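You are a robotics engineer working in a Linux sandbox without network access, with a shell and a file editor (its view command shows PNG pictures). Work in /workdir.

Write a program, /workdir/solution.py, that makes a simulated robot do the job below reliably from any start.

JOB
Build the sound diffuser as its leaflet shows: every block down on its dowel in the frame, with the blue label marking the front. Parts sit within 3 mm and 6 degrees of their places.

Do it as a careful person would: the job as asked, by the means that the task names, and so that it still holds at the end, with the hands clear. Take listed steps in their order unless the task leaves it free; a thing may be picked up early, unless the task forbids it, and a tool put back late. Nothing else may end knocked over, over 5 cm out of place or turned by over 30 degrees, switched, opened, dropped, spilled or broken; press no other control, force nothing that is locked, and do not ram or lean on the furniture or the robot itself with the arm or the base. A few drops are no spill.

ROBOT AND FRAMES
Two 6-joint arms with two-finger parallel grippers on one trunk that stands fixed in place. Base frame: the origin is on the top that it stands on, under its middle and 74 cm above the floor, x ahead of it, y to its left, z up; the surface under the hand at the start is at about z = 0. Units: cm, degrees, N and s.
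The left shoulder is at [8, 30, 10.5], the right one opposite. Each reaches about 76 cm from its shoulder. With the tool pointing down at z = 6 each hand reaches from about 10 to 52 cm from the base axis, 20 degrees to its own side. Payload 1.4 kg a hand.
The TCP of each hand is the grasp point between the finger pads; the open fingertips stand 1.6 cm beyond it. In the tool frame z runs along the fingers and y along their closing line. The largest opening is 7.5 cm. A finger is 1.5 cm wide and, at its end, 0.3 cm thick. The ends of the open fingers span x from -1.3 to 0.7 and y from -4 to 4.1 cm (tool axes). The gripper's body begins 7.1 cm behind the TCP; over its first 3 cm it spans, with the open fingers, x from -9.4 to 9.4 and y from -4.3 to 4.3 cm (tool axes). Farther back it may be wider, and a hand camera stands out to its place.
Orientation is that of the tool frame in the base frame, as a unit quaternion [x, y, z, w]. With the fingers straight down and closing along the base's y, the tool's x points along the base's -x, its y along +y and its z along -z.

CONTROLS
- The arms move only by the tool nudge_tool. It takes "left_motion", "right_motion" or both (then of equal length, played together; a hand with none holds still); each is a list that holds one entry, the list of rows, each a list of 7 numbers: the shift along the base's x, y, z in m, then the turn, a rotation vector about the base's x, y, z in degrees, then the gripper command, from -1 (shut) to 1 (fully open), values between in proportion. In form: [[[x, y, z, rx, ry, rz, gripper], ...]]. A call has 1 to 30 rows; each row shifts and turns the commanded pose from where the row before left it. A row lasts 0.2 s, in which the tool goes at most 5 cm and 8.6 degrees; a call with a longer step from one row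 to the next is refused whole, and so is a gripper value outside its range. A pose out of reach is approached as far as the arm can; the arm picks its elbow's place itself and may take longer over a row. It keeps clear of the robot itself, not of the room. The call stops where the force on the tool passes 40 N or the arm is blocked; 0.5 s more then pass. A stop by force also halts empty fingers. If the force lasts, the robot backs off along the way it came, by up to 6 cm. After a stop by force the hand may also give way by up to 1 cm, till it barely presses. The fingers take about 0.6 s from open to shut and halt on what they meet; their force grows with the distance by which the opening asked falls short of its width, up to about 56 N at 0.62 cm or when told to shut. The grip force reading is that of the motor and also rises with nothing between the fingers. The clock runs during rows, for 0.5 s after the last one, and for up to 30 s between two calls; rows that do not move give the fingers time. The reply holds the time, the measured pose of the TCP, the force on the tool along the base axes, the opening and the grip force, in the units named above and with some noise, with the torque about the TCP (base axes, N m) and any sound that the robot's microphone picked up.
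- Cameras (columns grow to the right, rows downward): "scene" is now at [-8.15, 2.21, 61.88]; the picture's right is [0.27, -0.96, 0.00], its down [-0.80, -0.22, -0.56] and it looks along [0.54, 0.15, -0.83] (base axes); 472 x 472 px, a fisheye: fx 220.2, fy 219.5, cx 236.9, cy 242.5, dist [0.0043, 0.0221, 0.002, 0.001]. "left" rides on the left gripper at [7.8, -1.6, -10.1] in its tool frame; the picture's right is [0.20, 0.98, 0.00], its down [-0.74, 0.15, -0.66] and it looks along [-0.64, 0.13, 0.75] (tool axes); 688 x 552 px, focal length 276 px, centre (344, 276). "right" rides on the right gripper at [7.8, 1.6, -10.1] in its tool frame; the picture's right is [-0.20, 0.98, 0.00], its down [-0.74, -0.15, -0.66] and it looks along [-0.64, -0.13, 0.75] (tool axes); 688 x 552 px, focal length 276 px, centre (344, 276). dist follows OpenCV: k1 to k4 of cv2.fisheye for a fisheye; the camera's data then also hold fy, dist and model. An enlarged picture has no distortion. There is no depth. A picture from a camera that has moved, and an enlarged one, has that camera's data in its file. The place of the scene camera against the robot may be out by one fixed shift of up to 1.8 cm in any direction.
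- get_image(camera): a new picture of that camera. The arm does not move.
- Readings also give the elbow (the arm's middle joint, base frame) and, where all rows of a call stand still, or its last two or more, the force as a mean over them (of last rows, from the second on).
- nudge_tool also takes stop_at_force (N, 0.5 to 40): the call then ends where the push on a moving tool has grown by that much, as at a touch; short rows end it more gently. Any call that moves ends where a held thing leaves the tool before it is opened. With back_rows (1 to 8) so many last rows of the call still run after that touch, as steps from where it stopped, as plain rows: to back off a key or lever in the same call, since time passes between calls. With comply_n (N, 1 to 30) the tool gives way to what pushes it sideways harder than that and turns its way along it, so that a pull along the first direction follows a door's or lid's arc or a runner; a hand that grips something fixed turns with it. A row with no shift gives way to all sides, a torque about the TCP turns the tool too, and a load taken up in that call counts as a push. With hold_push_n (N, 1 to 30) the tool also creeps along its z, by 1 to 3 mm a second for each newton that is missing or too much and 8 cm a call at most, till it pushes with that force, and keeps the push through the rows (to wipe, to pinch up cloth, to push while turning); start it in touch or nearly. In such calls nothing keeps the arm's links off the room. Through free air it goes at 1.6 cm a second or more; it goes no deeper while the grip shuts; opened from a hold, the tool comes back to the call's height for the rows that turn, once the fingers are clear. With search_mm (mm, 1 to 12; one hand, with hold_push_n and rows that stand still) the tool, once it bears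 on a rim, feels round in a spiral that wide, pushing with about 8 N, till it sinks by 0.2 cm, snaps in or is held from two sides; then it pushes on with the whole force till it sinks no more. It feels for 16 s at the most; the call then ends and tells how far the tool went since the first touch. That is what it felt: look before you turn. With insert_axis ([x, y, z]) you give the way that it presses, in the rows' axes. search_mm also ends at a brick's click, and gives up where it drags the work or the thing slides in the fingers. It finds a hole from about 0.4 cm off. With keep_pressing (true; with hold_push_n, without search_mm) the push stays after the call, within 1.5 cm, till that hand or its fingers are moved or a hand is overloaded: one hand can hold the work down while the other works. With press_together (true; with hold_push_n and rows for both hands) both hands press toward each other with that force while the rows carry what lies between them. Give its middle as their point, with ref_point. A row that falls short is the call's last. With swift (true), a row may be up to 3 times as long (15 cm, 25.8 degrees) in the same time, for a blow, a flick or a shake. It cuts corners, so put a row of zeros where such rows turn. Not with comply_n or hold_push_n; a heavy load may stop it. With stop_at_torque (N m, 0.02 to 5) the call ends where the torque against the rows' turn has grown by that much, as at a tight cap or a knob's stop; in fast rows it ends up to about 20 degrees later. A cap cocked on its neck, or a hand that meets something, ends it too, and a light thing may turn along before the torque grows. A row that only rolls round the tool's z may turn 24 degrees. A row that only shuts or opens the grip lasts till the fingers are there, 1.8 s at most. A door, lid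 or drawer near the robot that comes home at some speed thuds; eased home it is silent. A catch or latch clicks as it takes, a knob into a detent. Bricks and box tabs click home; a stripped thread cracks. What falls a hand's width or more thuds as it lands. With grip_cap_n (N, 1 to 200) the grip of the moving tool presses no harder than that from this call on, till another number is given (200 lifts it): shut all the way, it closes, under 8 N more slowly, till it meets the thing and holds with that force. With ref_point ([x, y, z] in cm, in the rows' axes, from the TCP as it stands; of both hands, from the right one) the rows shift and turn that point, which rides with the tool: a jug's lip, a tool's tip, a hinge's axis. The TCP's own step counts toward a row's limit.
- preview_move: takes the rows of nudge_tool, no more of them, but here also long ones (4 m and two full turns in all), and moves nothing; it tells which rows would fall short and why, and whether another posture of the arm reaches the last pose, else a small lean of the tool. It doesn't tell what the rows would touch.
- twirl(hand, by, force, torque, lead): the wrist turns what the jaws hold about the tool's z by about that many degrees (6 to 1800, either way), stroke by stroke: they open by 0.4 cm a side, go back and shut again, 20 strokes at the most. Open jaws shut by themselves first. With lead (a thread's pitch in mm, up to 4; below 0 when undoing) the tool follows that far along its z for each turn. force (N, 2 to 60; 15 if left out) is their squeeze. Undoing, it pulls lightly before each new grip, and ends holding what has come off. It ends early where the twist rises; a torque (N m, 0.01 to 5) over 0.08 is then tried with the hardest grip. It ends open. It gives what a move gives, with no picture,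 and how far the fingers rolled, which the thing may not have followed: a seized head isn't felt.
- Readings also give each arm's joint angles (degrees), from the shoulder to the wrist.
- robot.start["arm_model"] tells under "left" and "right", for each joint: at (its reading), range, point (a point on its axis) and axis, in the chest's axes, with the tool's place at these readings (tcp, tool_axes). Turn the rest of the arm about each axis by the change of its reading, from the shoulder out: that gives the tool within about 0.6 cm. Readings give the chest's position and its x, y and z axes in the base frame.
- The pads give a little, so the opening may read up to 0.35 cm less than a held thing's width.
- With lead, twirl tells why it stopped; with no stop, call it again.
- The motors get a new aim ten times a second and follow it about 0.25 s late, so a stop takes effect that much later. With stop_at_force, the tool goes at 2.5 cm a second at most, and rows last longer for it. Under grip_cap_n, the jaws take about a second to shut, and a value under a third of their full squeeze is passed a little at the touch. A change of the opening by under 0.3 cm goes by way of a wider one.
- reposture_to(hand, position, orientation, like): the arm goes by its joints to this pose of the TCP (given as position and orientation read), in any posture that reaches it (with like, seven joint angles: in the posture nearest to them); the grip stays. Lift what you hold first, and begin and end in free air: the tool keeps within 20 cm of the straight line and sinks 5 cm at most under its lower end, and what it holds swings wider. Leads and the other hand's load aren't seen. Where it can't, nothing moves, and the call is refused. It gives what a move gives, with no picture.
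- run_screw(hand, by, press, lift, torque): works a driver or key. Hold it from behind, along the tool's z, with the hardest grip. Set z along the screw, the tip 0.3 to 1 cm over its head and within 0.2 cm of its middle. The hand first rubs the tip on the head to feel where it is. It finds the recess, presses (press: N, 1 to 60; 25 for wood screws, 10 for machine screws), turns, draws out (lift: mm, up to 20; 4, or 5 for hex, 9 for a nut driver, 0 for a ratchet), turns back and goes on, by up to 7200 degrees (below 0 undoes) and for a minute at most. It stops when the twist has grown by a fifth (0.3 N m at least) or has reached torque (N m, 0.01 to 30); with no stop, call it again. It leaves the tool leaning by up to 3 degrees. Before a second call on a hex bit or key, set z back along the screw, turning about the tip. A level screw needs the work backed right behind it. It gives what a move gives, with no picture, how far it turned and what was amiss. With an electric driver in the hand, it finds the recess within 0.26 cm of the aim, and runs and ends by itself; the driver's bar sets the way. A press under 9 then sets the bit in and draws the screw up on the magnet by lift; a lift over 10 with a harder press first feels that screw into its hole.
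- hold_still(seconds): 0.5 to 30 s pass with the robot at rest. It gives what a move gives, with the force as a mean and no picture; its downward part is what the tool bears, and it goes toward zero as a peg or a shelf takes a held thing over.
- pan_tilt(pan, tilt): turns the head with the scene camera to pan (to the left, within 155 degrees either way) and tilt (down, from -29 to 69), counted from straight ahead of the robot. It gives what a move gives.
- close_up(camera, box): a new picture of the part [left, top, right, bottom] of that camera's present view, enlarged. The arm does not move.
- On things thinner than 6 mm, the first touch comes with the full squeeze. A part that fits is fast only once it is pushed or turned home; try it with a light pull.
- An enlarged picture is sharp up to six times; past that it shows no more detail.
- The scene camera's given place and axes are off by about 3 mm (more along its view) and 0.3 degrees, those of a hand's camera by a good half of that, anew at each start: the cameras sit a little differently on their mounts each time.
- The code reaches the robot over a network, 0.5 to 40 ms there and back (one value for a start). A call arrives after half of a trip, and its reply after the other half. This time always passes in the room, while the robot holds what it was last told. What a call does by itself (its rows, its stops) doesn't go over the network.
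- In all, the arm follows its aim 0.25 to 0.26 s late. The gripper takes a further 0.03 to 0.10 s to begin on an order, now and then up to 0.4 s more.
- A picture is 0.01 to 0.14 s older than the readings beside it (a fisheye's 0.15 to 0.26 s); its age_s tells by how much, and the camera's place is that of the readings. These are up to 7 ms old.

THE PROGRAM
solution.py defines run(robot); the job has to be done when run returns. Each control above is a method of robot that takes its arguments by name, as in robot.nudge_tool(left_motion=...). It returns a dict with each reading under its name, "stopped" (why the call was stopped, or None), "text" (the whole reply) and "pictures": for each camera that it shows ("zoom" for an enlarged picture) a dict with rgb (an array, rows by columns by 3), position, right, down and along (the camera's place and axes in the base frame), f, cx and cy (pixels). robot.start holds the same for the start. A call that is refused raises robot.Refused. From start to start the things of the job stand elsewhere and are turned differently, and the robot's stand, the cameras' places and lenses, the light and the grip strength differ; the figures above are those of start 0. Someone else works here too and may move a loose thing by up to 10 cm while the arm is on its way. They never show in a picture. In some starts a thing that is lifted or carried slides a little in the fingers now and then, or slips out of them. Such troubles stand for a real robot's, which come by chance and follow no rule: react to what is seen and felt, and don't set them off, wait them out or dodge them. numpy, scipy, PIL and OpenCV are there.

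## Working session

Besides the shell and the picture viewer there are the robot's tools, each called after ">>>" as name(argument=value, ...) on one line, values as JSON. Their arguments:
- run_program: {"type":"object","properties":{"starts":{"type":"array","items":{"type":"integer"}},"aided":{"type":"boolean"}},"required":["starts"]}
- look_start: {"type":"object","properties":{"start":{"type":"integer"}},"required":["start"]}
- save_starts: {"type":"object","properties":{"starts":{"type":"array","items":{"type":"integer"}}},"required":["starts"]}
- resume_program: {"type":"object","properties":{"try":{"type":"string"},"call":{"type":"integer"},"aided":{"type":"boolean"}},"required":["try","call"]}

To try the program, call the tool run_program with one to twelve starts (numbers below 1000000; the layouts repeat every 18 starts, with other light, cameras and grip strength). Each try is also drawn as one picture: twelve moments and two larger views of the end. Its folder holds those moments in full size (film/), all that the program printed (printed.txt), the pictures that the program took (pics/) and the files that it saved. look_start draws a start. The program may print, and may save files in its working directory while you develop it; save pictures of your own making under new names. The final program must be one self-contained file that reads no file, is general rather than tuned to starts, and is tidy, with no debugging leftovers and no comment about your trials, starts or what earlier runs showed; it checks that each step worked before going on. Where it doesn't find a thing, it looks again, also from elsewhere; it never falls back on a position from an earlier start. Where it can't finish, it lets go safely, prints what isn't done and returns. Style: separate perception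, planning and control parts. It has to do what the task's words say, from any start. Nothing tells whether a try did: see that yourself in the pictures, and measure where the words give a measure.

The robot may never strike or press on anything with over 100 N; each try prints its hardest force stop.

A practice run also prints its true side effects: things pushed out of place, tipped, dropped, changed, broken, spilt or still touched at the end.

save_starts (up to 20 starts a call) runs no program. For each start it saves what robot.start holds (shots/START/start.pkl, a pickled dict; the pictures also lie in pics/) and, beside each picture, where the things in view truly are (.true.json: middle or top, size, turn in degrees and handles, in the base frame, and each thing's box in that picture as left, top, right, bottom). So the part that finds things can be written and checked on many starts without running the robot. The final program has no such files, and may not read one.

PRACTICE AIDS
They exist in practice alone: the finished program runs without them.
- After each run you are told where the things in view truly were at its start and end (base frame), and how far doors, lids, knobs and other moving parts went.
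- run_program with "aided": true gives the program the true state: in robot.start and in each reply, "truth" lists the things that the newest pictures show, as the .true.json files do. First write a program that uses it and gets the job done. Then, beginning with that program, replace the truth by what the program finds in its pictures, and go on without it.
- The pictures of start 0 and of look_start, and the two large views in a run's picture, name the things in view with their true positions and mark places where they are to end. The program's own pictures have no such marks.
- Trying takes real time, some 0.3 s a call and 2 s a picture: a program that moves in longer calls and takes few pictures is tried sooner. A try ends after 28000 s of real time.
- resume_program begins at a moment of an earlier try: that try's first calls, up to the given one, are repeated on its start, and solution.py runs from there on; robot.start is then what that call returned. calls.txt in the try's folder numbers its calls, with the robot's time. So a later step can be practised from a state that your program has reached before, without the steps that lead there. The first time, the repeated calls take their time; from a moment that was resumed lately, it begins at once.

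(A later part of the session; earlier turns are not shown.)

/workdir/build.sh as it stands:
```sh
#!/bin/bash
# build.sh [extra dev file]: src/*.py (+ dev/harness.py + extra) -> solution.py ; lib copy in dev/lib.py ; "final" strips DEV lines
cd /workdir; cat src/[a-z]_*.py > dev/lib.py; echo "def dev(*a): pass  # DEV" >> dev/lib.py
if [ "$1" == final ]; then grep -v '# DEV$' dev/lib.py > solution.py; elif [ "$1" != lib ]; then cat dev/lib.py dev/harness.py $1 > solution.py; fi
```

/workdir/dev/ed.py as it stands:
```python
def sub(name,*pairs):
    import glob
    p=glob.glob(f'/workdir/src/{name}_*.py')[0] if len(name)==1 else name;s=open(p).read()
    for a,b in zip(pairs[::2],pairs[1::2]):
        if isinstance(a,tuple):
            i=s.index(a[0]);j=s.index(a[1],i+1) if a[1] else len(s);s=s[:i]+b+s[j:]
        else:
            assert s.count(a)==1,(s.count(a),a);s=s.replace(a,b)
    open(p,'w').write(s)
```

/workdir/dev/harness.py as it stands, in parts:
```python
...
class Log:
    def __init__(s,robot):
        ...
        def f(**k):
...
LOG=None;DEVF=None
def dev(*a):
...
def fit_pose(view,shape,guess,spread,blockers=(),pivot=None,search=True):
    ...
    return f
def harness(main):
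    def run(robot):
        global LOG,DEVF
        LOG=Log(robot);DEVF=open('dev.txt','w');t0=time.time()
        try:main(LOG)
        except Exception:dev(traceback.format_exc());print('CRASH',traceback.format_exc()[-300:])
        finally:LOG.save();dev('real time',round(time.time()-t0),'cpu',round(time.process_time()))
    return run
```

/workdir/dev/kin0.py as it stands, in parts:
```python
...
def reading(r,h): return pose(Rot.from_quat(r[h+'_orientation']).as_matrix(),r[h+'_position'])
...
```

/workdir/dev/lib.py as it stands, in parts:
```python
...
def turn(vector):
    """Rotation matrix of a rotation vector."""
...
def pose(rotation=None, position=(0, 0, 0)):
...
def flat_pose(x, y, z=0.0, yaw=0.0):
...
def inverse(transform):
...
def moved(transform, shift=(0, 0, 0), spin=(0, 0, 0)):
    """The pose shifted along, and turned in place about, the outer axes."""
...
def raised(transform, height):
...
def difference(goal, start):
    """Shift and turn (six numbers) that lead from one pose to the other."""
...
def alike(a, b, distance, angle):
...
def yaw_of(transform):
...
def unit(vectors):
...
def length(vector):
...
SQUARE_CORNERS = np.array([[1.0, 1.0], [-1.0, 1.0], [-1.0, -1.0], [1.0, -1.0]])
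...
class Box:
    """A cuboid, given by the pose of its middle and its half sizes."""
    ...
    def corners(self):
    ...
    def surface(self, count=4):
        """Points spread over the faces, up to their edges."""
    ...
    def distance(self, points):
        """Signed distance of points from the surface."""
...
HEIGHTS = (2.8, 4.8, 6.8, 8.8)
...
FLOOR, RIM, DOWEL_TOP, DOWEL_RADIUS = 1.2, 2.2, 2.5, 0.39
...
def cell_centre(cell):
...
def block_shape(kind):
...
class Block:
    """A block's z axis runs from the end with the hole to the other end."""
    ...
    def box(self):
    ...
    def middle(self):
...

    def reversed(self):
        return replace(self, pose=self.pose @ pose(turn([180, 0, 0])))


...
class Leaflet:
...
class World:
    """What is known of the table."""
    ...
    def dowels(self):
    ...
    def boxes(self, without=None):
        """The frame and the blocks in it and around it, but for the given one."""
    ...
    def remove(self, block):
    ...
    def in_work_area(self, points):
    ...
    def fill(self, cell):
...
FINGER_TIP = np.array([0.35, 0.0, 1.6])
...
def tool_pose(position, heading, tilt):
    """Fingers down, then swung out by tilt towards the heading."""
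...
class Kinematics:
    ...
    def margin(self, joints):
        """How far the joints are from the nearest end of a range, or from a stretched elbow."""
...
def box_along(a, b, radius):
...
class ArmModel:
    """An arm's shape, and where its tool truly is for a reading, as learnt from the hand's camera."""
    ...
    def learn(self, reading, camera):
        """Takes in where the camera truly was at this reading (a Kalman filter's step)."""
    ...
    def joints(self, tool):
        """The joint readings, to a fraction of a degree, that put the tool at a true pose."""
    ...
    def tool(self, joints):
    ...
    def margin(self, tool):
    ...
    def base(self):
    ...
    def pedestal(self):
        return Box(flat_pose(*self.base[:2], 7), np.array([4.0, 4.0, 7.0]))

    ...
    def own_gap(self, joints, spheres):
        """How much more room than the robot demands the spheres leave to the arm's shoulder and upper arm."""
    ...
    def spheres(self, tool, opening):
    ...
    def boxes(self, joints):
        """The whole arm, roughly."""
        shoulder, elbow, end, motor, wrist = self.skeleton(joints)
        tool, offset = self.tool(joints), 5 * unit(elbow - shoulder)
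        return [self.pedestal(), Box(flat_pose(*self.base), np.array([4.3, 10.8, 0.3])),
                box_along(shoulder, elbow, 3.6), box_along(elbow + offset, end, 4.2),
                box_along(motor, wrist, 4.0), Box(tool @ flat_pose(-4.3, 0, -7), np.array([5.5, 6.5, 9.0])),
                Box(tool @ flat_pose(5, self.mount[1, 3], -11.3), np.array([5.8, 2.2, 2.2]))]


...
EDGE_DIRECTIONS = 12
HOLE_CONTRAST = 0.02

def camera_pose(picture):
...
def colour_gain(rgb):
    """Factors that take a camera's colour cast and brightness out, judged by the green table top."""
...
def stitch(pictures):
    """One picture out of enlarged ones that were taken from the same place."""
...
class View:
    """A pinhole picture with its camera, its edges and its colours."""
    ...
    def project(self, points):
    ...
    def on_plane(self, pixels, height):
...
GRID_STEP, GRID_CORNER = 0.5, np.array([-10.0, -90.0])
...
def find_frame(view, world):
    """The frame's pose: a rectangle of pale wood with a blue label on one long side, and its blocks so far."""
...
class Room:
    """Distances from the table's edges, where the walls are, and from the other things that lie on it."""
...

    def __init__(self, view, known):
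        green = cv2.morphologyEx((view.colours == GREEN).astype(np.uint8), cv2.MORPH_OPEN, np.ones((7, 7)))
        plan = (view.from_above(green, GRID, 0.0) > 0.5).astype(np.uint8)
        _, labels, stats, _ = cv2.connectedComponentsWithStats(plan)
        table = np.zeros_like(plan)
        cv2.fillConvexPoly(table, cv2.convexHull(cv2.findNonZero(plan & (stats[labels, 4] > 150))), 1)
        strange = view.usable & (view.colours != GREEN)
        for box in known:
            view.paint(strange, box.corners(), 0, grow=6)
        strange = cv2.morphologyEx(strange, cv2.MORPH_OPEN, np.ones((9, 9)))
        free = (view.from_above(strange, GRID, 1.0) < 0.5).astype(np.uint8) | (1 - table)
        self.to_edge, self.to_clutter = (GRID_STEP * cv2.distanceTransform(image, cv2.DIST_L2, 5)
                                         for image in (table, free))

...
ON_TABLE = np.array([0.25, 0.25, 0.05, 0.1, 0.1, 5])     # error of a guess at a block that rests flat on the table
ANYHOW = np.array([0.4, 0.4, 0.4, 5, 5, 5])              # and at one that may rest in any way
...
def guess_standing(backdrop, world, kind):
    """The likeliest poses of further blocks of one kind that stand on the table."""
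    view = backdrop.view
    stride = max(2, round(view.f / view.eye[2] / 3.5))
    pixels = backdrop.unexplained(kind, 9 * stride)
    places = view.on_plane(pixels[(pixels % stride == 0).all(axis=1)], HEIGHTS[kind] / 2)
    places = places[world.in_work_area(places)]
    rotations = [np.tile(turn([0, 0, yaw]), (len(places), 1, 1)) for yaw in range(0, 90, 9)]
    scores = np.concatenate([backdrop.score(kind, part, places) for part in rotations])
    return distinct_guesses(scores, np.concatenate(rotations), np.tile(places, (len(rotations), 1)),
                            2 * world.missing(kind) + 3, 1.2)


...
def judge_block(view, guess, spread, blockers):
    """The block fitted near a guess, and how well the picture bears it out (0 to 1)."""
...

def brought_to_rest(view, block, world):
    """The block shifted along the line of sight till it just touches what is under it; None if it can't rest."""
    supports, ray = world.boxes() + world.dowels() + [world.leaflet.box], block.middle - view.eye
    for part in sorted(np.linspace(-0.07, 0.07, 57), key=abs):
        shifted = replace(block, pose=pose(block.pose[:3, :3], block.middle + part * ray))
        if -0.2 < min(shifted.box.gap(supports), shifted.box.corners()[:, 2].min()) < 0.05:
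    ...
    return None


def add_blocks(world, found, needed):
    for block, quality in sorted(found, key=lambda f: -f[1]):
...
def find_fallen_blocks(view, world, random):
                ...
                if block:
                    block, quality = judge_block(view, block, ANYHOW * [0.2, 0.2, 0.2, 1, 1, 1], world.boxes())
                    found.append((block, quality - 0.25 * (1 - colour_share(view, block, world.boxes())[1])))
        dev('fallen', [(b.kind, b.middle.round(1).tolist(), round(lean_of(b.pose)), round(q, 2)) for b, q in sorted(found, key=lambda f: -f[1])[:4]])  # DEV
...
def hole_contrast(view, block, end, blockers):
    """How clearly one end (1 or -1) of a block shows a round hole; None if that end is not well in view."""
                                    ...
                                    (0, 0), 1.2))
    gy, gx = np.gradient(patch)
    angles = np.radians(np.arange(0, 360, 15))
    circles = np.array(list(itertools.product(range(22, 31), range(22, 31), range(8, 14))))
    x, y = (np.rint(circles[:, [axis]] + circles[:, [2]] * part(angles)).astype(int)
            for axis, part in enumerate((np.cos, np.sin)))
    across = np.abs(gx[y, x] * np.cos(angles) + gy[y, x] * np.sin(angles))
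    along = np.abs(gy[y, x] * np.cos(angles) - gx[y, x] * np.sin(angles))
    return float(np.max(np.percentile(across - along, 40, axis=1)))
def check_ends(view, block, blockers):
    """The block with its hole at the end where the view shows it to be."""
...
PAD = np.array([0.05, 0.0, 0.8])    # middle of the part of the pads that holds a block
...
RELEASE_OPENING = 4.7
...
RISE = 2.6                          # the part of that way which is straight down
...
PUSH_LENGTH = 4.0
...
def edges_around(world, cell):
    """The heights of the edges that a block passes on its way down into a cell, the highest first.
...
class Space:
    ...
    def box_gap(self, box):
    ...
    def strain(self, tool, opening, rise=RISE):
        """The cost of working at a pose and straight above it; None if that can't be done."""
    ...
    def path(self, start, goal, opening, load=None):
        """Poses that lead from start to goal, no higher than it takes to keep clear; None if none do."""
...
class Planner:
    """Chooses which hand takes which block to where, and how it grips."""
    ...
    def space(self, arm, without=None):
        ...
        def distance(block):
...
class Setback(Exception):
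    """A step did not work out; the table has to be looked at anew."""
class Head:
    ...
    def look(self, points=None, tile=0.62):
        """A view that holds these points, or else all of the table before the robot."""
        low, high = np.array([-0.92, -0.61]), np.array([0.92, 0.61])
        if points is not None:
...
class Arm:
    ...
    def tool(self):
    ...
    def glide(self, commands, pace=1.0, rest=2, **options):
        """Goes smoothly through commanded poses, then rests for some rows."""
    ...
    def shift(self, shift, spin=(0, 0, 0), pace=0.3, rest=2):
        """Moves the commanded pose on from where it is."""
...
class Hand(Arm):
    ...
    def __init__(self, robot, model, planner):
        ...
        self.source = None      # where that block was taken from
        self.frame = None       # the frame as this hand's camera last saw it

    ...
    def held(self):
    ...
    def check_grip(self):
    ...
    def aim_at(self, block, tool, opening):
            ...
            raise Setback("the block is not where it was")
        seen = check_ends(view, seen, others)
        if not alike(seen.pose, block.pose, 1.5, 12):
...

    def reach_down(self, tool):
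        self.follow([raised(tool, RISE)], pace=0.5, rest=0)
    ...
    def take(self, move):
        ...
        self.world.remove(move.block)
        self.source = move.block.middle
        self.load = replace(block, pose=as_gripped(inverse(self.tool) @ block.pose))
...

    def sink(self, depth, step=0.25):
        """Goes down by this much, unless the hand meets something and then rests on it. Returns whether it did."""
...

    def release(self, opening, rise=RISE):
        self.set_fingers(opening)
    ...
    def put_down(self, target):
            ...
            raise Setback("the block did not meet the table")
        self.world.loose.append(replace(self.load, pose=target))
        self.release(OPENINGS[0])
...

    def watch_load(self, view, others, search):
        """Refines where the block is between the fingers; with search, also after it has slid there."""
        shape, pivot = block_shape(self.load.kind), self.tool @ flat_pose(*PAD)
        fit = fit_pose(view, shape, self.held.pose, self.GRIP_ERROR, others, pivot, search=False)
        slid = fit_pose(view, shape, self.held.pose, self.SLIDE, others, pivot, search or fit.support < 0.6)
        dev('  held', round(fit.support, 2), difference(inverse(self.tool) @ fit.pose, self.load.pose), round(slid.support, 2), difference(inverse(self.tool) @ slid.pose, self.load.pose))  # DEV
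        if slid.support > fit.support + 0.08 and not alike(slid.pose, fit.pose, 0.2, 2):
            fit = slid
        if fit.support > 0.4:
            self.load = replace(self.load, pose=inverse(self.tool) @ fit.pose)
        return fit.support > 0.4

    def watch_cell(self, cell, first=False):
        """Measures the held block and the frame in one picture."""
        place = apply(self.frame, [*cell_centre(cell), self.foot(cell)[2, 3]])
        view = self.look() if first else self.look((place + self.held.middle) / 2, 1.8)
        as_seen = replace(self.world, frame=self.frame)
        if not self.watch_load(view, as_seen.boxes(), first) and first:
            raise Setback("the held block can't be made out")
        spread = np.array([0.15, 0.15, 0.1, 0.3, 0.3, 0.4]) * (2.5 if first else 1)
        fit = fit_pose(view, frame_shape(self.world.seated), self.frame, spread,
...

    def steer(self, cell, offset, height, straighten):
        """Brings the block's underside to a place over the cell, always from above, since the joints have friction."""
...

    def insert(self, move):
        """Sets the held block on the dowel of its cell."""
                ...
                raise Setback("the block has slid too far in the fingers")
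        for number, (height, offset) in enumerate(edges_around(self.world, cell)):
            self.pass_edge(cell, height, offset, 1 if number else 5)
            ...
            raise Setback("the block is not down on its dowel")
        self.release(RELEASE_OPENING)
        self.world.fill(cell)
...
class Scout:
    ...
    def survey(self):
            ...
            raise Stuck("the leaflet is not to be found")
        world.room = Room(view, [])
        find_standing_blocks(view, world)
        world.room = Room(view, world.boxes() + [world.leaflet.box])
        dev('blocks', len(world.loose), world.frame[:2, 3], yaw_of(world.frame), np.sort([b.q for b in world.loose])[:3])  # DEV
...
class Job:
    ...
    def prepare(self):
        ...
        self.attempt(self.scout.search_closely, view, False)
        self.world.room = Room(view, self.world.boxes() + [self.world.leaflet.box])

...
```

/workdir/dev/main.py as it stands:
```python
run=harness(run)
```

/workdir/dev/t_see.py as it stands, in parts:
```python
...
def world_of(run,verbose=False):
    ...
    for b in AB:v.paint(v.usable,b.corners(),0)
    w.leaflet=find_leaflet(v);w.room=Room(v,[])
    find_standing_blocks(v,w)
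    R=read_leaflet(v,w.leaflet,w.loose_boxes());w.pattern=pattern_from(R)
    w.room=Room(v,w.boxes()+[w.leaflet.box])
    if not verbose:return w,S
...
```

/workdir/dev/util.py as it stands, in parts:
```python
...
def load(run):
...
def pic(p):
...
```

```bash
cd /workdir && f(){ awk -v a=$2 -v b=$3 '$1>=a && $1<=b' runs/014_start$1/dev.txt | grep -v ' frame ' | cut -c1-130; echo; }; f 13 384 397; f 29 570 589; f 20 448 462
```

```text
385   held 0.79 [ 0.01 -0.01 -0.02  0.13  0.01 -0.04] 0.8 [ 0.01  0.   -0.02 -0.06  0.01 -0.23]
385   FOOT [ 0.03 -0.07  4.41 -0.19 -0.53  0.18] [-0.1   0.3   0.83]
386     sink [-0.2  0.9  1. ] [ 0.38  0.05 -0.18]
387     sink [0.5 0.  0.1] [ 0.37  0.01 -0.31]
388     sink [0.7 0.3 1.2] [ 0.39 -0.02 -0.22]
390   held 0.88 [-0.1   0.04  0.09  0.06 -0.05 -0.01] 0.89 [-0.11  0.04  0.1   0.27 -0.1  -0.  ]
390   FOOT [ 0.29 -0.09  2.8  -0.39 -0.81  0.05] [-0.27  0.14  1.41]
391     sink [ 0.4 -0.9  0.8] [ 0.33  0.13 -0.26]
392     sink [ 0.7 -0.3  0.9] [ 0.32  0.   -0.18]
393     sink [-1.   1.4  5.5] [ 0.34  0.05 -0.3 ]
394     sink [-3.5  0.5 11.8] [ 0.35 -0.02 -0.48]
396   held 0.88 [ 0.02 -0.02 -0.01  0.03  0.01 -0.05] 0.91 [ 0.03 -0.02 -0.03  0.1   0.03 -0.03]
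396   FOOT [ 0.19 -0.07  2.   -0.39 -0.82  0.01] [-0.7  0.6  0.9]
396 SETBACK the block is not down on its dowel

570     sink [-0.5 -0.5 -0.4] [ 0.3  -0.19  0.04]
571     sink [ 0.9 -2.3  5.6] [ 0.27 -0.18 -0.12]
573   held 0.58 [ 0.03  0.04  0.01 -0.24  0.01  0.21] 0.99 [ 0.27  0.05 -0.18 -0.92  6.52  1.33]
573   FOOT [-0.38 -0.2   3.55  0.34  5.73 -0.63] [ 0.76  0.47 17.57]
574     sink [ 1.6 -0.1 15.6] [-0.15  0.11 -0.74]
575     sink [ 3.   0.5 16.1] [-0.42  0.24 -0.7 ]
576     sink [ 2.7 -0.5 17.2] [-0.55  0.27 -0.8 ]
577     sink [ 2.8  0.4 19. ] [-0.65  0.31 -0.93]
578     sink [ 2.7  0.6 20.8] [-0.77  0.33 -1.02]
579     sink [ 2.4  1.4 20.8] [-0.83  0.38 -1.11]
580     sink [ 3.1  1.  22.2] [-0.91  0.34 -1.03]
581     sink [ 2.5  1.8 22.4] [-1.09  0.43 -1.14]
582     sink [ 2.8  1.7 22.1] [-1.17  0.38 -1.11]
583     sink [ 3.2  0.9 22.7] [-1.28  0.41 -1.12]
584     sink [ 2.5  1.1 23.2] [-1.4   0.44 -1.19]
585     sink [ 2.   2.6 22.8] [-1.58  0.47 -1.2 ]
586     sink [ 3.9  2.7 24.5] [-1.61  0.46 -1.32]
587     sink [ 5.3  4.2 21.1] [-1.93  0.48 -1.32]
588   held 0.33 [ 0.11 -0.02 -0.13  0.05  0.08 -0.14] 0.58 [-0.34 -0.03 -0.28  0.29 -2.29 -0.06]
588   FOOT [ 2.79 -0.29  0.81  0.52 -2.08 -0.6 ] [ 5.3  4.2 21.1]
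588 SETBACK the block is not down on its dowel

448     sink [3.3 4.9 1.3] [0.19 0.15 0.16]
450   held 0.94 [ 0.    0.02 -0.   -0.11 -0.03  0.04] 0.91 [ 0.    0.02 -0.   -0.19 -0.04 -0.03]
450   FOOT [-0.14  0.02  4.2  -0.12 -0.14  0.54] [3.81 5.13 0.62]
451     sink [3.8 6.2 0.2] [0.11 0.16 0.29]
452     sink [3.3 5.5 0.7] [0.13 0.07 0.22]
453     sink [3.6 5.2 0.2] [0.13 0.11 0.26]
455   held 0.92 [ 0.01  0.   -0.01  0.15  0.02 -0.03] 0.98 [ 0.   -0.01 -0.01  0.32  0.03  0.06]
455   FOOT [ 0.01  0.05  2.91  0.03 -0.15  0.42] [3.25 4.35 0.65]
456     sink [ 0.1  2.  -0.6] [0.15 0.17 0.14]
457     sink [ 1.4  2.9 -0.5] [0.12 0.13 0.01]
458     sink [1.8 3.7 0.4] [0.14 0.08 0.01]
459     sink [1.  1.4 2.6] [ 0.19  0.11 -0.17]
460     sink [1.3 0.9 7.7] [ 0.23  0.12 -0.34]
462   held 0.97 [-0.01 -0.01  0.01 -0.05 -0.08 -0.08] 0.97 [-0.01 -0.01  0.   -0.19 -0.12 -0.19]
462   FOOT [-0.15  0.13  2.37  0.24  0.75  0.55] [-3.1 -4.9 -1.1]
462 SETBACK the block is not down on its dowel
```

```bash
cd /workdir && grep -E '^(82[0-9]|8[3-9][0-9]|9[0-9][0-9]) ' runs/014_start29/dev.txt | grep -vE '^[0-9]+  +(sink|held|frame|FOOT)' | cut -c1-150 | grep -v ' seat ' | head -30; python3 dev/show.py runs/014_start29 3 0.8 -n 607 777 824; cp v/a.png v/b.png;  python3 dev/show.py runs/014_start21 3 0.8 -n 108 216 110; python3 -c "
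import cv2,numpy as np
a,b=cv2.imread('v/a.png'),cv2.imread('v/b.png');cv2.imwrite('v/a.png',cv2.resize(np.vstack([b,a]),None,fx=.85,fy=.85,interpolation=cv2.INTER_AREA))"
```

```text
822 fallen [(2, [30.1, 27.3, 1.7], 90, 0.79), (2, [30.0, 27.2, 1.9], 90, 0.79), (2, [30.0, 27.2, 2.0], 90, 0.79), (2, [30.0, 27.2, 2.0], 90, 0.79)]
822 STEP Move left red [30.13 27.27  1.73] 90 None cost 4.4 tilt 56 z 3.5
824 aim 0.89 [-0.21 -0.17  0.25  0.15 -0.19  0.61]
824 hole 2 8.3 None
824 SETBACK the block lies otherwise than it seemed
828 frame 0.86 [0. 0. 0.]
829 STEP Move left red [29.92 27.1   1.99] 90 None cost 5.5 tilt 24 z 3.1
832 aim 0.9 [-0.62  0.2  -0.11 -0.79 -0.17 -0.79]
832 hole 2 None None
836 at 0.87 [-0.01 -0.21 -0.01 -0.32 -0.05 -0.38] [ 0.04 -0.24  0.05 -0.79  0.04 -0.5 ]
838 closed 3.67
853 frame 0.85 [ 0. -0. -0.]
854 STEP Move left red [36.   26.    3.63] 8 (1, 0) cost 3.4 tilt 13 z 7.1
856 aim 0.53 [-0.22  0.95 -0.36 -0.44 -0.18  2.32]
856 hole 2 0.5 None
860 at 0.39 [-0.02 -0.1   0.04 -0.    0.11  0.47] [ 0.03 -0.13  0.08 -0.03 -0.26  0.58]
861 closed 3.71
900 frame 0.85 [ 0.  0. -0.]
901 STEP Move left black [16.67 25.61  4.38] 0 None cost 1.8 tilt 0 z 8.1
903 aim 0.89 [-0.4  -0.1  -0.01  0.59  0.72 -0.96]
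903 hole 3 -0.1 None
908 at 0.93 [-0.   -0.04  0.06 -0.06  0.12  0.05] [-0.07  0.01  0.06 -0.06 -0.45 -0.11]
909 closed 3.67
925 frame 0.85 [-0.    0.    0.01]
927 frame 0.85 [-0. -0.  0.]
933 fallen []
933 fallen [(2, [14.7, 33.6, 3.8], 17, 0.58), (2, [15.2, 33.4, 3.6], 48, 0.49), (2, [15.2, 33.4, 3.8], 44, 0.46), (2, [15.2, 33.4, 3.8], 45, 0.41)]
935 fallen []
935 hand search 1
937 fallen []
```

View /workdir/v/a.png

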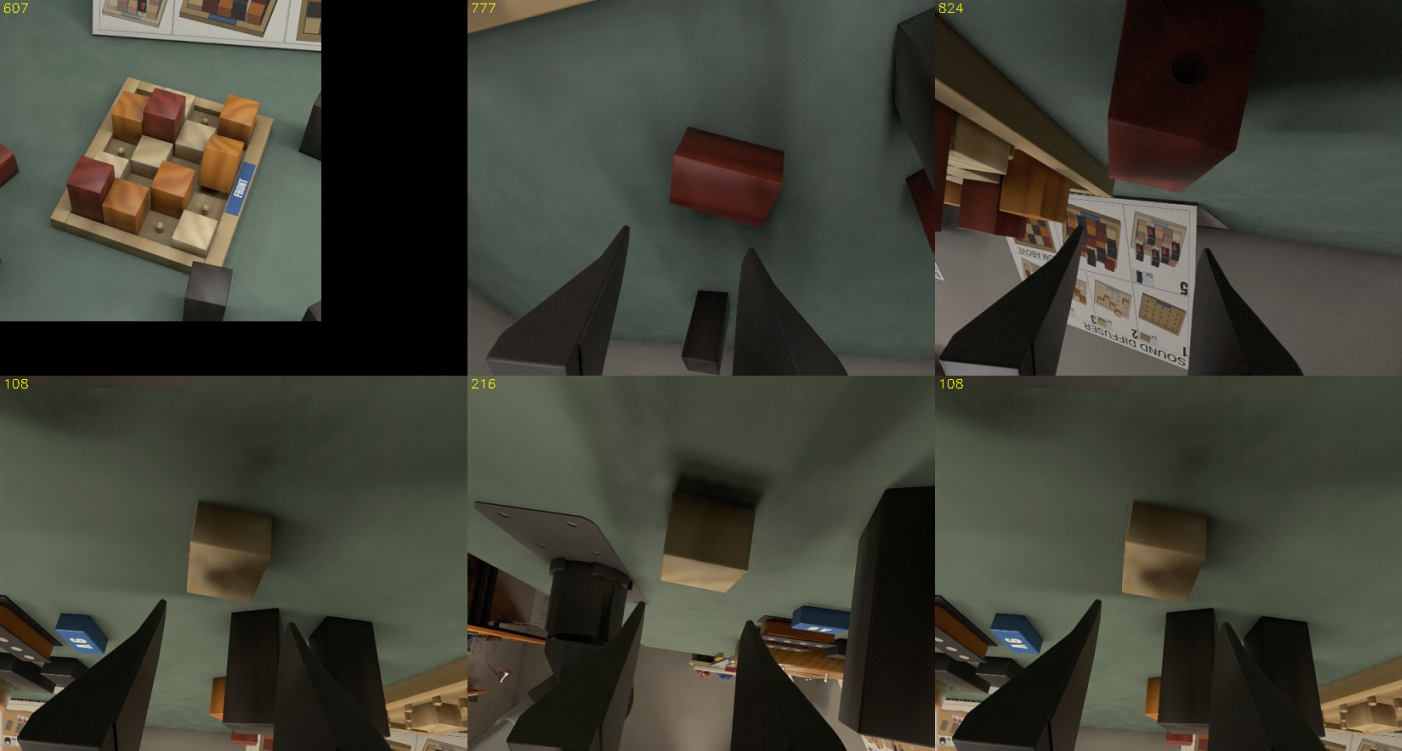

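```bash
cd /workdir && cat > dev/t_mask.py <<'E'
from t_see import *
ims=[]
for run in sys.argv[1:]:
    run,hand=run.split(':')
    log=load('runs/'+run);S=log[0][2]
    k=max(i for i,e in enumerate(log[:25]) if e[0]=='pan_tilt')
    p=stitch([pic(r['pictures']['zoom']) for n,_,r in log[k:k+20] if n=='close_up'][:6]);v=View(p,camera_pose(p),colour_gain(p['rgb']))
    a=ArmModel(S,hand);w=World(None);F=find_frame(v,w);v.pose=flat_pose(*F[:2,3],0,yaw_of(F))@inverse(F)@v.pose
    im=cv2.resize((255*(v.rgb[:,:,::-1]/255)**.7).astype(np.uint8),None,fx=1.2,fy=1.2)
    for b in a.boxes(a.parked)[:4]:
        cv2.polylines(im,[cv2.convexHull((1.2*v.project(b.corners())).astype(np.int32))],True,(0,255,0))
    c=(1.2*v.project(a.base+[3,0,6])).astype(int);im=np.pad(im,((200,200),(200,200),(0,0)))
    ims.append(im[c[1]+20:c[1]+380,c[0]+20:c[0]+380])
cv2.imwrite('v/a.png',np.hstack(ims))
E
python3 dev/t_mask.py 014_start29:left 014_start24:left 014_start20:left 014_start35:right; grep -E ' cal ' runs/014_start24/dev.txt | cut -c1-100
```

```text
20 cal left 0.94 [-1.55  0.15 -0.13  0.13 -1.61 -2.87]
22 cal left 0.94 [-0.07  0.06  0.04 -0.61 -0.05 -0.12]
24 cal left 0.9 [ 0.    0.2  -0.05 -0.   -0.1   0.19]
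26 cal left 0.93 [ 0.06  0.   -0.15 -0.23 -0.26 -0.14]
```

View /workdir/v/a.png

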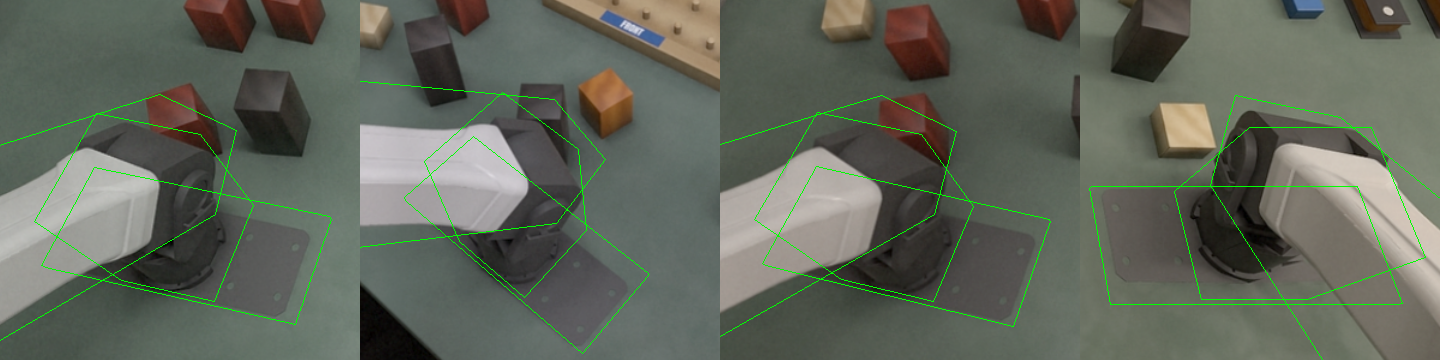

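```bash
cd /workdir && PYTHONPATH=dev python3 - <<'E'
from ed import sub
sub('c','box_along(shoulder, elbow, 3.6)','box_along(shoulder + 0.6 * offset, elbow, 3.6)','Box(flat_pose(*self.base[:2], 7), np.array([4.0, 4.0, 7.0]))','Box(flat_pose(*self.base[:2], 6.5), np.array([4.0, 4.0, 6.5]))')
sub('f','np.array([-0.92, -0.61]), np.array([0.92, 0.61])','np.array([-1.23, -0.61]), np.array([1.23, 0.61])')
sub('b','''    def reversed(self):''','''    def settled(self):
        """The block flat on the table with the face that is lowest."""
        axis = self.pose[:3, np.abs(self.pose[2, :3]).argmax()]
        tip = np.cross(axis * np.sign(axis[2]), [0, 0, 1])
        rotation = turn(unit(tip) * np.degrees(np.arcsin(length(tip)))) @ self.pose[:3, :3]
        return replace(self, pose=pose(rotation, [*self.middle[:2], np.abs(rotation[2]) @ self.box.half]))

    def reversed(self):''')
sub('d','''    def __init__(self, view, known):
''','''    def __init__(self, view, bases, known):
''','''        cv2.fillConvexPoly(table, cv2.convexHull(cv2.findNonZero(plan & (stats[labels, 4] > 150))), 1)
''','''        around_arms = ((bases[:, None, :2] + [22, 12] * SQUARE_CORNERS - GRID_CORNER) / GRID_STEP).astype(np.int32)
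        top = np.vstack([np.argwhere(plan & (stats[labels, 4] > 150))[:, ::-1].astype(np.int32), *around_arms])
        cv2.fillConvexPoly(table, cv2.convexHull(top), 1)
''','''    places = view.on_plane(pixels[(pixels % stride == 0).all(axis=1)], HEIGHTS[kind] / 2)
    places = places[world.in_work_area(places)]
''','''    pixels = pixels[(pixels % stride == 0).all(axis=1)]
    places = np.vstack([view.on_plane(pixels, part * HEIGHTS[kind]) * [1, 1, 0.5 / part] for part in (0.5, 1)])
    places = places[np.unique(np.rint(places / 0.3), axis=0, return_index=True)[1]]
    places = places[world.in_work_area(places)]
''',('def brought_to_rest','def add_blocks'),'''def is_stable(block, supports):
    """Whether the block's middle lies over the places where it touches the table and the other things."""
    points = block.box.surface(13)
    gaps = np.min([points[:, 2]] + [box.distance(points) for box in supports], axis=0)
    contacts = points[gaps < 0.4, :2].astype(np.float32)
    return len(contacts) > 0 and cv2.pointPolygonTest(cv2.convexHull(contacts), tuple(block.middle[:2]), True) > -0.1


def brought_to_rest(view, block, world):
    """The block shifted along the line of sight till it rests on what is under it; None if it can't."""
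    supports, ray = world.boxes() + world.dowels() + [world.leaflet.box], block.middle - view.eye
    for part in sorted(np.linspace(-0.07, 0.07, 57), key=abs):
        shifted = replace(block, pose=pose(block.pose[:3, :3], block.middle + part * ray))
        gap = shifted.box.gap(supports)
        if -0.2 < min(gap, shifted.box.corners()[:, 2].min()) < 0.05:
            if shifted.on_table or gap > 0.6:
                return shifted.settled()
            if is_stable(shifted, supports):
                return shifted
    return None


''','''                    block, quality = judge_block(view, block, ANYHOW * [0.2, 0.2, 0.2, 1, 1, 1], world.boxes())
''','''                    spread = ON_TABLE if block.on_table else ANYHOW * [0.2, 0.2, 0.2, 0.5, 0.5, 0.5]
                    block, quality = judge_block(view, block, spread, world.boxes())
                    quality += 0.05 * block.on_table
''','HOLE_CONTRAST = 0.02','HOLE_CONTRAST = 0.018','''    gy, gx = np.gradient(patch)
''','''    gy, gx = np.gradient(patch - cv2.GaussianBlur(patch, (0, 0), 4))
''','range(8, 14)','range(8, 12)','''    across = np.abs(gx[y, x] * np.cos(angles) + gy[y, x] * np.sin(angles))
''','''    across = gx[y, x] * np.cos(angles) + gy[y, x] * np.sin(angles)
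''')
sub('h','Room(view, [])','Room(view, world.bases, [])','Room(view, world.boxes()','Room(view, world.bases, world.boxes()','Room(view, self.world.boxes()','Room(view, self.world.bases, self.world.boxes()')
sub('g',('        seen = check_ends(view, seen, others)','    def reach_down'),'''        checked = check_ends(view, seen, others)
        if not alike(checked.pose, block.pose, 1.5, 12):
            self.world.remove(block)
            self.world.loose.append(checked.settled() if block.on_table else checked)
            raise Setback("the block lies otherwise than it seemed")
        return checked

''','replace(self.load, pose=target))','replace(self.load, pose=target).settled())',
('    def sink(self','    def release'),'''    def sink(self, depth, step=0.28):
        """Goes down by this much, unless the hand meets something and then rests on it. Returns whether it did."""
        count = max(1, round(depth / step))
        free, lag = np.clip(self.force[2], 0, 4), self.reading[2, 3] - self.command[2, 3]
        for _ in range(count):
            stopped = self.shift([0, 0, -depth / count], pace=0.15, rest=0)
            self.check_grip()
            dev('    sink', self.force, difference(self.command, self.reading)[:3])  # DEV
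            if stopped or self.force[2] > free + self.CONTACT_FORCE:
                self.shift([0, 0, max(0, self.reading[2, 3] - self.command[2, 3] - lag)], rest=1)
                return True
        return False

''',('    def watch_load','    def watch_cell'),'''    def watch_load(self, view, others, search):
        """Refines where the block is between the fingers, and notes a slide. Returns whether it was made out."""
        shape, pivot = block_shape(self.load.kind), self.tool @ flat_pose(*PAD)
        fit = slid = fit_pose(view, shape, self.held.pose, self.GRIP_ERROR, others, pivot, search=False)
        for angle in (0, 15, -15, 30, -30, 45, -45):
            if slid.support < 0.7 or (search and not angle):
                guess = pivot @ pose(turn([0, angle, 0])) @ inverse(pivot) @ self.held.pose
                slid = max(slid, fit_pose(view, shape, guess, self.SLIDE, others, pivot), key=lambda f: f.support)
        dev('  held', round(fit.support, 2), difference(inverse(self.tool) @ fit.pose, self.load.pose), *((round(slid.support, 2), difference(inverse(self.tool) @ slid.pose, self.load.pose)) if slid is not fit else ()))  # DEV
        if slid.support > max(fit.support + 0.1, 0.55) and not alike(slid.pose, fit.pose, 0.2, 2):
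            fit, self.sightings = slid, 0
            dev(' SLID', round(slid.support, 2), difference(inverse(self.tool) @ slid.pose, self.load.pose))  # DEV
        if fit.support < 0.4:
            return False
        self.sightings += 1
        change = difference(inverse(self.tool) @ fit.pose, self.load.pose) / min(self.sightings, 4)
        self.load = replace(self.load, pose=moved(self.load.pose, change[:3], change[3:]))
        return True

''','''        self.frame = None       # the frame''','''        self.sightings = 0      # how often it has been measured as it now sits
        self.frame = None       # the frame''','self.source = move.block.middle','self.source, self.sightings = move.block.middle, 0',
('    def steer(','    def insert('),'''    def steer(self, cell, offset, height):
        """Brings the block's underside to a place over the cell, always from above, since the joints have friction."""
        foot = self.frame @ flat_pose(*cell_centre(cell)) @ self.foot(cell)
        error = difference(self.frame @ flat_pose(*(cell_centre(cell) + offset), height), foot)
        spin = error[3:] if length(error[3:]) > 0.9 else np.zeros(3)
        lever = self.tool[:3, 3] - foot[:3, 3]
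        goal = moved(self.command, error[:3] + turn(spin) @ lever - lever, spin)
        detour = [raised(self.command, error[2] + 0.4), raised(goal, 0.7)] if error[2] > -0.25 else []
        stopped = self.glide(detour + [goal], pace=0.15)
        self.check_grip()
        if stopped or length(self.force) > 25:
            raise Setback("the block has caught on something")
        self.watch_cell(cell)

    def line_up(self, cell, offset, height, tolerance, steps):
        """Steers the block's underside, look by look, to just above an edge."""
        for left in range(steps)[::-1]:
            above = self.foot(cell)[2, 3] - height
            self.steer(cell, offset, height + (0.55 * above if left and above > 1.1 else 0.3))
            foot = self.foot(cell)
            if foot[2, 3] < height + 0.6 and length(foot[:2, 3] - offset) < tolerance:
                return

    def lower_into(self, cell):
        """Takes the block down past one edge after the other, and feels around whenever it lands on one."""
        edges = edges_around(self.world, cell)
        stops = [height + 0.9 for height, _ in edges[1:]] + [FLOOR - 1.2]
        for number, ((height, offset), stop) in enumerate(zip(edges, stops)):
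            for probe in self.PROBES:
                self.line_up(cell, offset + probe, height, *((0.17, 2) if number else (0.08, 5)))
                landed = self.sink(self.foot(cell)[2, 3] - stop)
                if not landed:
                    break
                self.watch_cell(cell)
                if self.foot(cell)[2, 3] < FLOOR + 0.45:
                    return
                dev(' STUCK at', height, offset + probe)  # DEV
            else:
                break
        raise Setback("the block does not go down onto its dowel")

''',('        for number, (height, offset) in enumerate(edges_around','        self.release(RELEASE_OPENING)'),'''        self.lower_into(cell)
''')
sub('/workdir/dev/t_see.py','Room(v,[])','Room(v,w.bases,[])','Room(v,w.boxes()','Room(v,w.bases,w.boxes()',
"""log[k:k+20] if n=='close_up'][:6]""","""itertools.takewhile(lambda e:e[0]=='close_up',log[k+2:])][:8]""",'log[:25]','log[:30]')
sub('/workdir/dev/harness.py','def harness(main):','''_next=Planner.next_step
def _ns(s,kind):
    w=s.world
    if LOG:LOG.log[-1][2]['state']=dict(kind=kind,frame=w.frame,pattern=w.pattern,seated=list(w.seated),loose=[(b.kind,b.pose,b.ends_known) for b in w.loose],errors=[a.errors for a in s.arms],room=w.room.__dict__,leaflet=(w.leaflet.panel,w.leaflet.scale,w.leaflet.box.pose,w.leaflet.box.half))
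    return _next(s,kind)
Planner.next_step=_ns
def harness(main):''')
E
cat >> dev/t_see.py <<'E'
def state_of(run,call=10**6):
    log=load(run);S=log[0][2];s=[e[2]['state'] for e in log[:call+1] if 'state' in e[2]][-1]
    arms=[ArmModel(S,h) for h in('left','right')];w=World(np.array([a.base for a in arms]),s['frame'],s['pattern'],Leaflet(*s['leaflet'][:2],Box(*s['leaflet'][2:])))
    for a,e in zip(arms,s['errors']):a.errors=e
    w.room=Room.__new__(Room);w.room.__dict__=s['room'];w.loose=[Block(*b) for b in s['loose']]
    for c in s['seated']:w.fill(c)
    return Planner(w,arms),s['kind'],log
def view_of(log,i):
    r=log[i][2];f=r['fits'][0];return View(pic(list(r['pictures'].values())[0]),f['cam'],f['gain'])
E
./build.sh dev/main.py; export OMP_NUM_THREADS=1; python3 dev/t_see.py runs/014_start{20,24,29,35,13,21}
cat > dev/t_hole.py <<'E'
from t_see import *
import re
for run in sys.argv[1:]:
    log=load(run);o=[]
    for l in open(run+'/dev.txt'):
        m=re.match(r'(\d+) hole (\d) (\S+) (\S+)',l)
        if m:
            i=int(m[1]);v=view_of(log,i);b=Block(int(m[2]),log[i][2]['fits'][0]['pose'])
            o+=[(round(100*c,1),i) for c in (hole_contrast(v,b,e,[]) for e in(1,-1)) if c is not None]
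    print(run,sorted(o)[-3:])
E
python3 dev/t_hole.py runs/014_start{21,29,35,13}
```

```text
runs/014_start20 rcbob/obcrc/borcr/crobo True 21.9 20 [0.66 0.71 0.71] 8
runs/014_start24 rcbob/obcrc/borcr/crobo True 22.8 20 [0.67 0.72 0.72] 8
runs/014_start29 rcbob/obcrc/borcr/crobo True 22.0 20 [0.64 0.68 0.68] 9
runs/014_start35 rcbob/obcrc/borcr/crobo True 22.0 20 [0.67 0.72 0.75] 9
runs/014_start13 rcbob/obcrc/borcr/crobo True 21.9 20 [0.68 0.7  0.75] 8
runs/014_start21 rcbob/obcrc/borcr/crobo True 22.0 20 [0.69 0.73 0.74] 8
runs/014_start21 [(0.2, 117), (0.4, 394), (1.0, 232)]
runs/014_start29 [(0.1, 456), (0.2, 366), (4.0, 824)]
runs/014_start35 [(-0.0, 201), (-0.0, 228), (0.1, 70)]
runs/014_start13 [(0.2, 683), (0.2, 736), (0.2, 790)]
```

```bash
cd /workdir && sed -i 's/HOLE_CONTRAST = 0.018/HOLE_CONTRAST = 0.02/' src/d_see.py && ./build.sh lib && cat > dev/t_push.py <<'E'
from t_see import *
import pickle,os,collections
for run in sys.argv[1:]:
    f='v/'+run+'.pkl'
    if not os.path.exists(f):pickle.dump(world_of('runs/'+run),open(f,'wb'))
    w,S=pickle.load(open(f,'rb'));arms=[ArmModel(S,h) for h in('left','right')]
    log=load('runs/'+run)
    for n,k,r in log[:45]:
        if n=='get_image' and len(r['fits'])==1:
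            a=arms[k['camera']=='right'];F=r['fits'][0];a.learn(camera_pose(r['pictures'][a.hand])@inverse(a.mount),w.frame@inverse(F['pose'])@F['cam'])
    a,b=min(itertools.product(arms,w.loose),key=lambda p:length((p[0].base-p[1].middle)[:2]));print(run,a.errors,b.kind,b.middle-a.base,yaw_of(b.pose))
    w.loose=[x for x in w.loose if x.kind>b.kind or x is b]
    P=Planner(w,arms);sp=P.space(a,b);box=b.box;print(' near',[(x.kind,(x.middle-a.base)[:2].round()) for x in w.loose if length(x.middle-b.middle)<16])
    for d in range(0,360,20):
        along=turn([0,0,d])[:,0];gaps=[sp.box_gap(Box(moved(box.pose,p*PUSH_LENGTH*along),box.half)) for p in(0,.5,1)]
        if length(b.middle+4*along-a.base)<length(b.middle-a.base):continue
        tip=np.r_[b.middle[:2],1]-(np.max((b.middle-box.corners())@along)+1.1)*along;C=collections.Counter()
        for tilt,lean in itertools.product((-25,-12,0,15,30),(0,12,-12,24,-24)):
            R=turn(lean*along)@tool_pose(tip,d+180,tilt)[:3,:3];T=pose(R,tip-R@FINGER_TIP);h=a.spheres(T,0.);q=a.joints(T)
            C['margin' if min(a.margin(raised(T,RISE)),a.margin(raised(T,-.5)))<3 else 'own' if a.own_gap(q,h)<0 else 'clear' if sp.strain(T,0.) is None else 'end' if sp.strain(moved(T,5.1*along),0.) is None else 'blk' if np.min(box.distance(h[:,:3])-h[:,3])<.25 else 'ok']+=1
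        print('  ',d,np.round(gaps,1),dict(C))
E
python3 dev/t_push.py 014_start35 014_start29
```

```text
014_start35 [ 0.66  0.41 -0.05  1.81  0.85 -3.88  0.14 -0.02  0.04  1.33  0.32  0.09 -0.02 -0.03 -0.03] 0 [7.24 2.53 1.39] -0.833524818487952
 near [(3, array([14.,  5.])), (0, array([7., 3.]))]
   0 [ 3.   1.  -0.7] {'own': 6, 'margin': 19}
   20 [ 3.   1.2 -0.4] {'margin': 22, 'own': 3}
   40 [3.  1.5 0.1] {'own': 7, 'margin': 18}
   60 [3.  2.  1.2] {'own': 15, 'margin': 10}
   80 [3.  2.7 2.6] {'own': 20, 'margin': 5}
   100 [3.  3.4 3.9] {'own': 20, 'end': 2, 'margin': 3}
   120 [3. 4. 4.] {'end': 5, 'own': 16, 'clear': 3, 'margin': 1}
   280 [3.  2.7 3.6] {'own': 19, 'clear': 5, 'margin': 1}
   300 [3.  2.  2.5] {'own': 20, 'end': 1, 'clear': 2, 'margin': 2}
   320 [3.  1.4 1.4] {'own': 21, 'margin': 4}
   340 [3.  1.1 0. ] {'own': 14, 'margin': 11}
014_start29 [-0.75  0.06  0.33  3.17 -0.08  2.71  0.02  0.06  0.08  0.21  0.08  0.11  0.04 -0.01 -0.04] 2 [8.22 3.03 3.39] 36.205170454489696
 near [(3, array([10., -4.])), (2, array([8., 3.]))]
   0 [3.3 3.  2.7] {'margin': 17, 'own': 8}
   20 [3.3 3.7 4. ] {'own': 3, 'margin': 22}
   40 [3.3 4.  4. ] {'own': 9, 'margin': 16}
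   60 [3.3 4.  4. ] {'own': 15, 'margin': 10}
   80 [3.3 4.  4. ] {'own': 20, 'margin': 5}
   100 [3.3 4.  4. ] {'own': 17, 'clear': 6, 'margin': 2}
   120 [3.3 4.  4. ] {'own': 17, 'clear': 7, 'blk': 1}
   280 [ 3.3  1.3 -0.1] {'end': 5, 'own': 14, 'ok': 2, 'blk': 2, 'margin': 1, 'clear': 1}
   300 [ 3.3  1.4 -0.4] {'own': 17, 'end': 3, 'ok': 1, 'blk': 2, 'margin': 2}
   320 [3.3 1.8 0.3] {'own': 19, 'margin': 5, 'end': 1}
   340 [3.3 2.3 1.4] {'own': 14, 'margin': 11}
```

```bash
cd /workdir && cat > dev/t_near.py <<'E'
from t_see import *
import pickle
w,S=pickle.load(open('v/014_start35.pkl','rb'));a=ArmModel(S,'right');print(a.kinematics.range.T)
rng=np.random.default_rng(0)
for z in (1.2,):
  for r in (5.5,6,6.5,7,7.5,8,9):
    ok=[]
    for i in range(5000):
        h,t,l=rng.uniform(-140,140),rng.uniform(-50,20),rng.uniform(-70,70)
        R=turn([0,-t,0])@turn([l,0,0])@tool_pose([0,0,0],h,0)[:3,:3];T=pose(R,a.base+[r,0,z]-R@FINGER_TIP)
        if min(a.margin(raised(T,RISE)),a.margin(T))<3:continue
        hs=a.spheres(T,0.)
        if (hs[:,2]-hs[:,3]).min()<0:continue
        g=min(a.own_gap(a.joints(X),a.spheres(X,0.)) for X in (T,raised(T,RISE)))
        if g>0:ok.append((h,t,l,g))
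    ok=np.array(ok);print(z,r,len(ok),ok[np.argsort(-ok[:,3])[:4]].round(1).tolist() if len(ok) else '', (np.abs(ok[:,0]).min().round(),ok[:,1].min().round(),ok[:,1].max().round()) if len(ok) else '')
E
python3 dev/t_near.py
```

```text
[[-148.  -88.    2.  -88.    2. -118.]
 [ 173.  118.  175.   88.  178.  118.]]
1.2 5.5 0  
1.2 6 0  
1.2 6.5 0  
1.2 7 95 [[102.1, -34.3, 9.3, 0.2], [90.5, -37.3, 11.8, 0.2], [-83.4, -42.0, -12.7, 0.2], [86.9, -35.1, 11.9, 0.2]] (np.float64(0.0), np.float64(-49.0), np.float64(-3.0))
1.2 7.5 415 [[-93.7, -33.6, -12.5, 0.7], [-88.0, -35.7, -14.7, 0.7], [-63.3, -49.6, -16.6, 0.7], [65.4, -46.1, 13.5, 0.7]] (np.float64(0.0), np.float64(-50.0), np.float64(15.0))
1.2 8 494 [[-100.8, -34.2, -12.7, 1.2], [89.2, -35.5, 16.7, 1.2], [71.8, -45.9, 12.2, 1.2], [87.7, -32.5, 17.6, 1.2]] (np.float64(0.0), np.float64(-48.0), np.float64(20.0))
1.2 9 708 [[94.2, -34.5, 14.9, 2.2], [94.1, -31.9, 15.3, 2.2], [85.9, -37.8, 14.4, 2.2], [58.9, -48.4, 13.5, 2.2]] (np.float64(0.0), np.float64(-48.0), np.float64(18.0))
```

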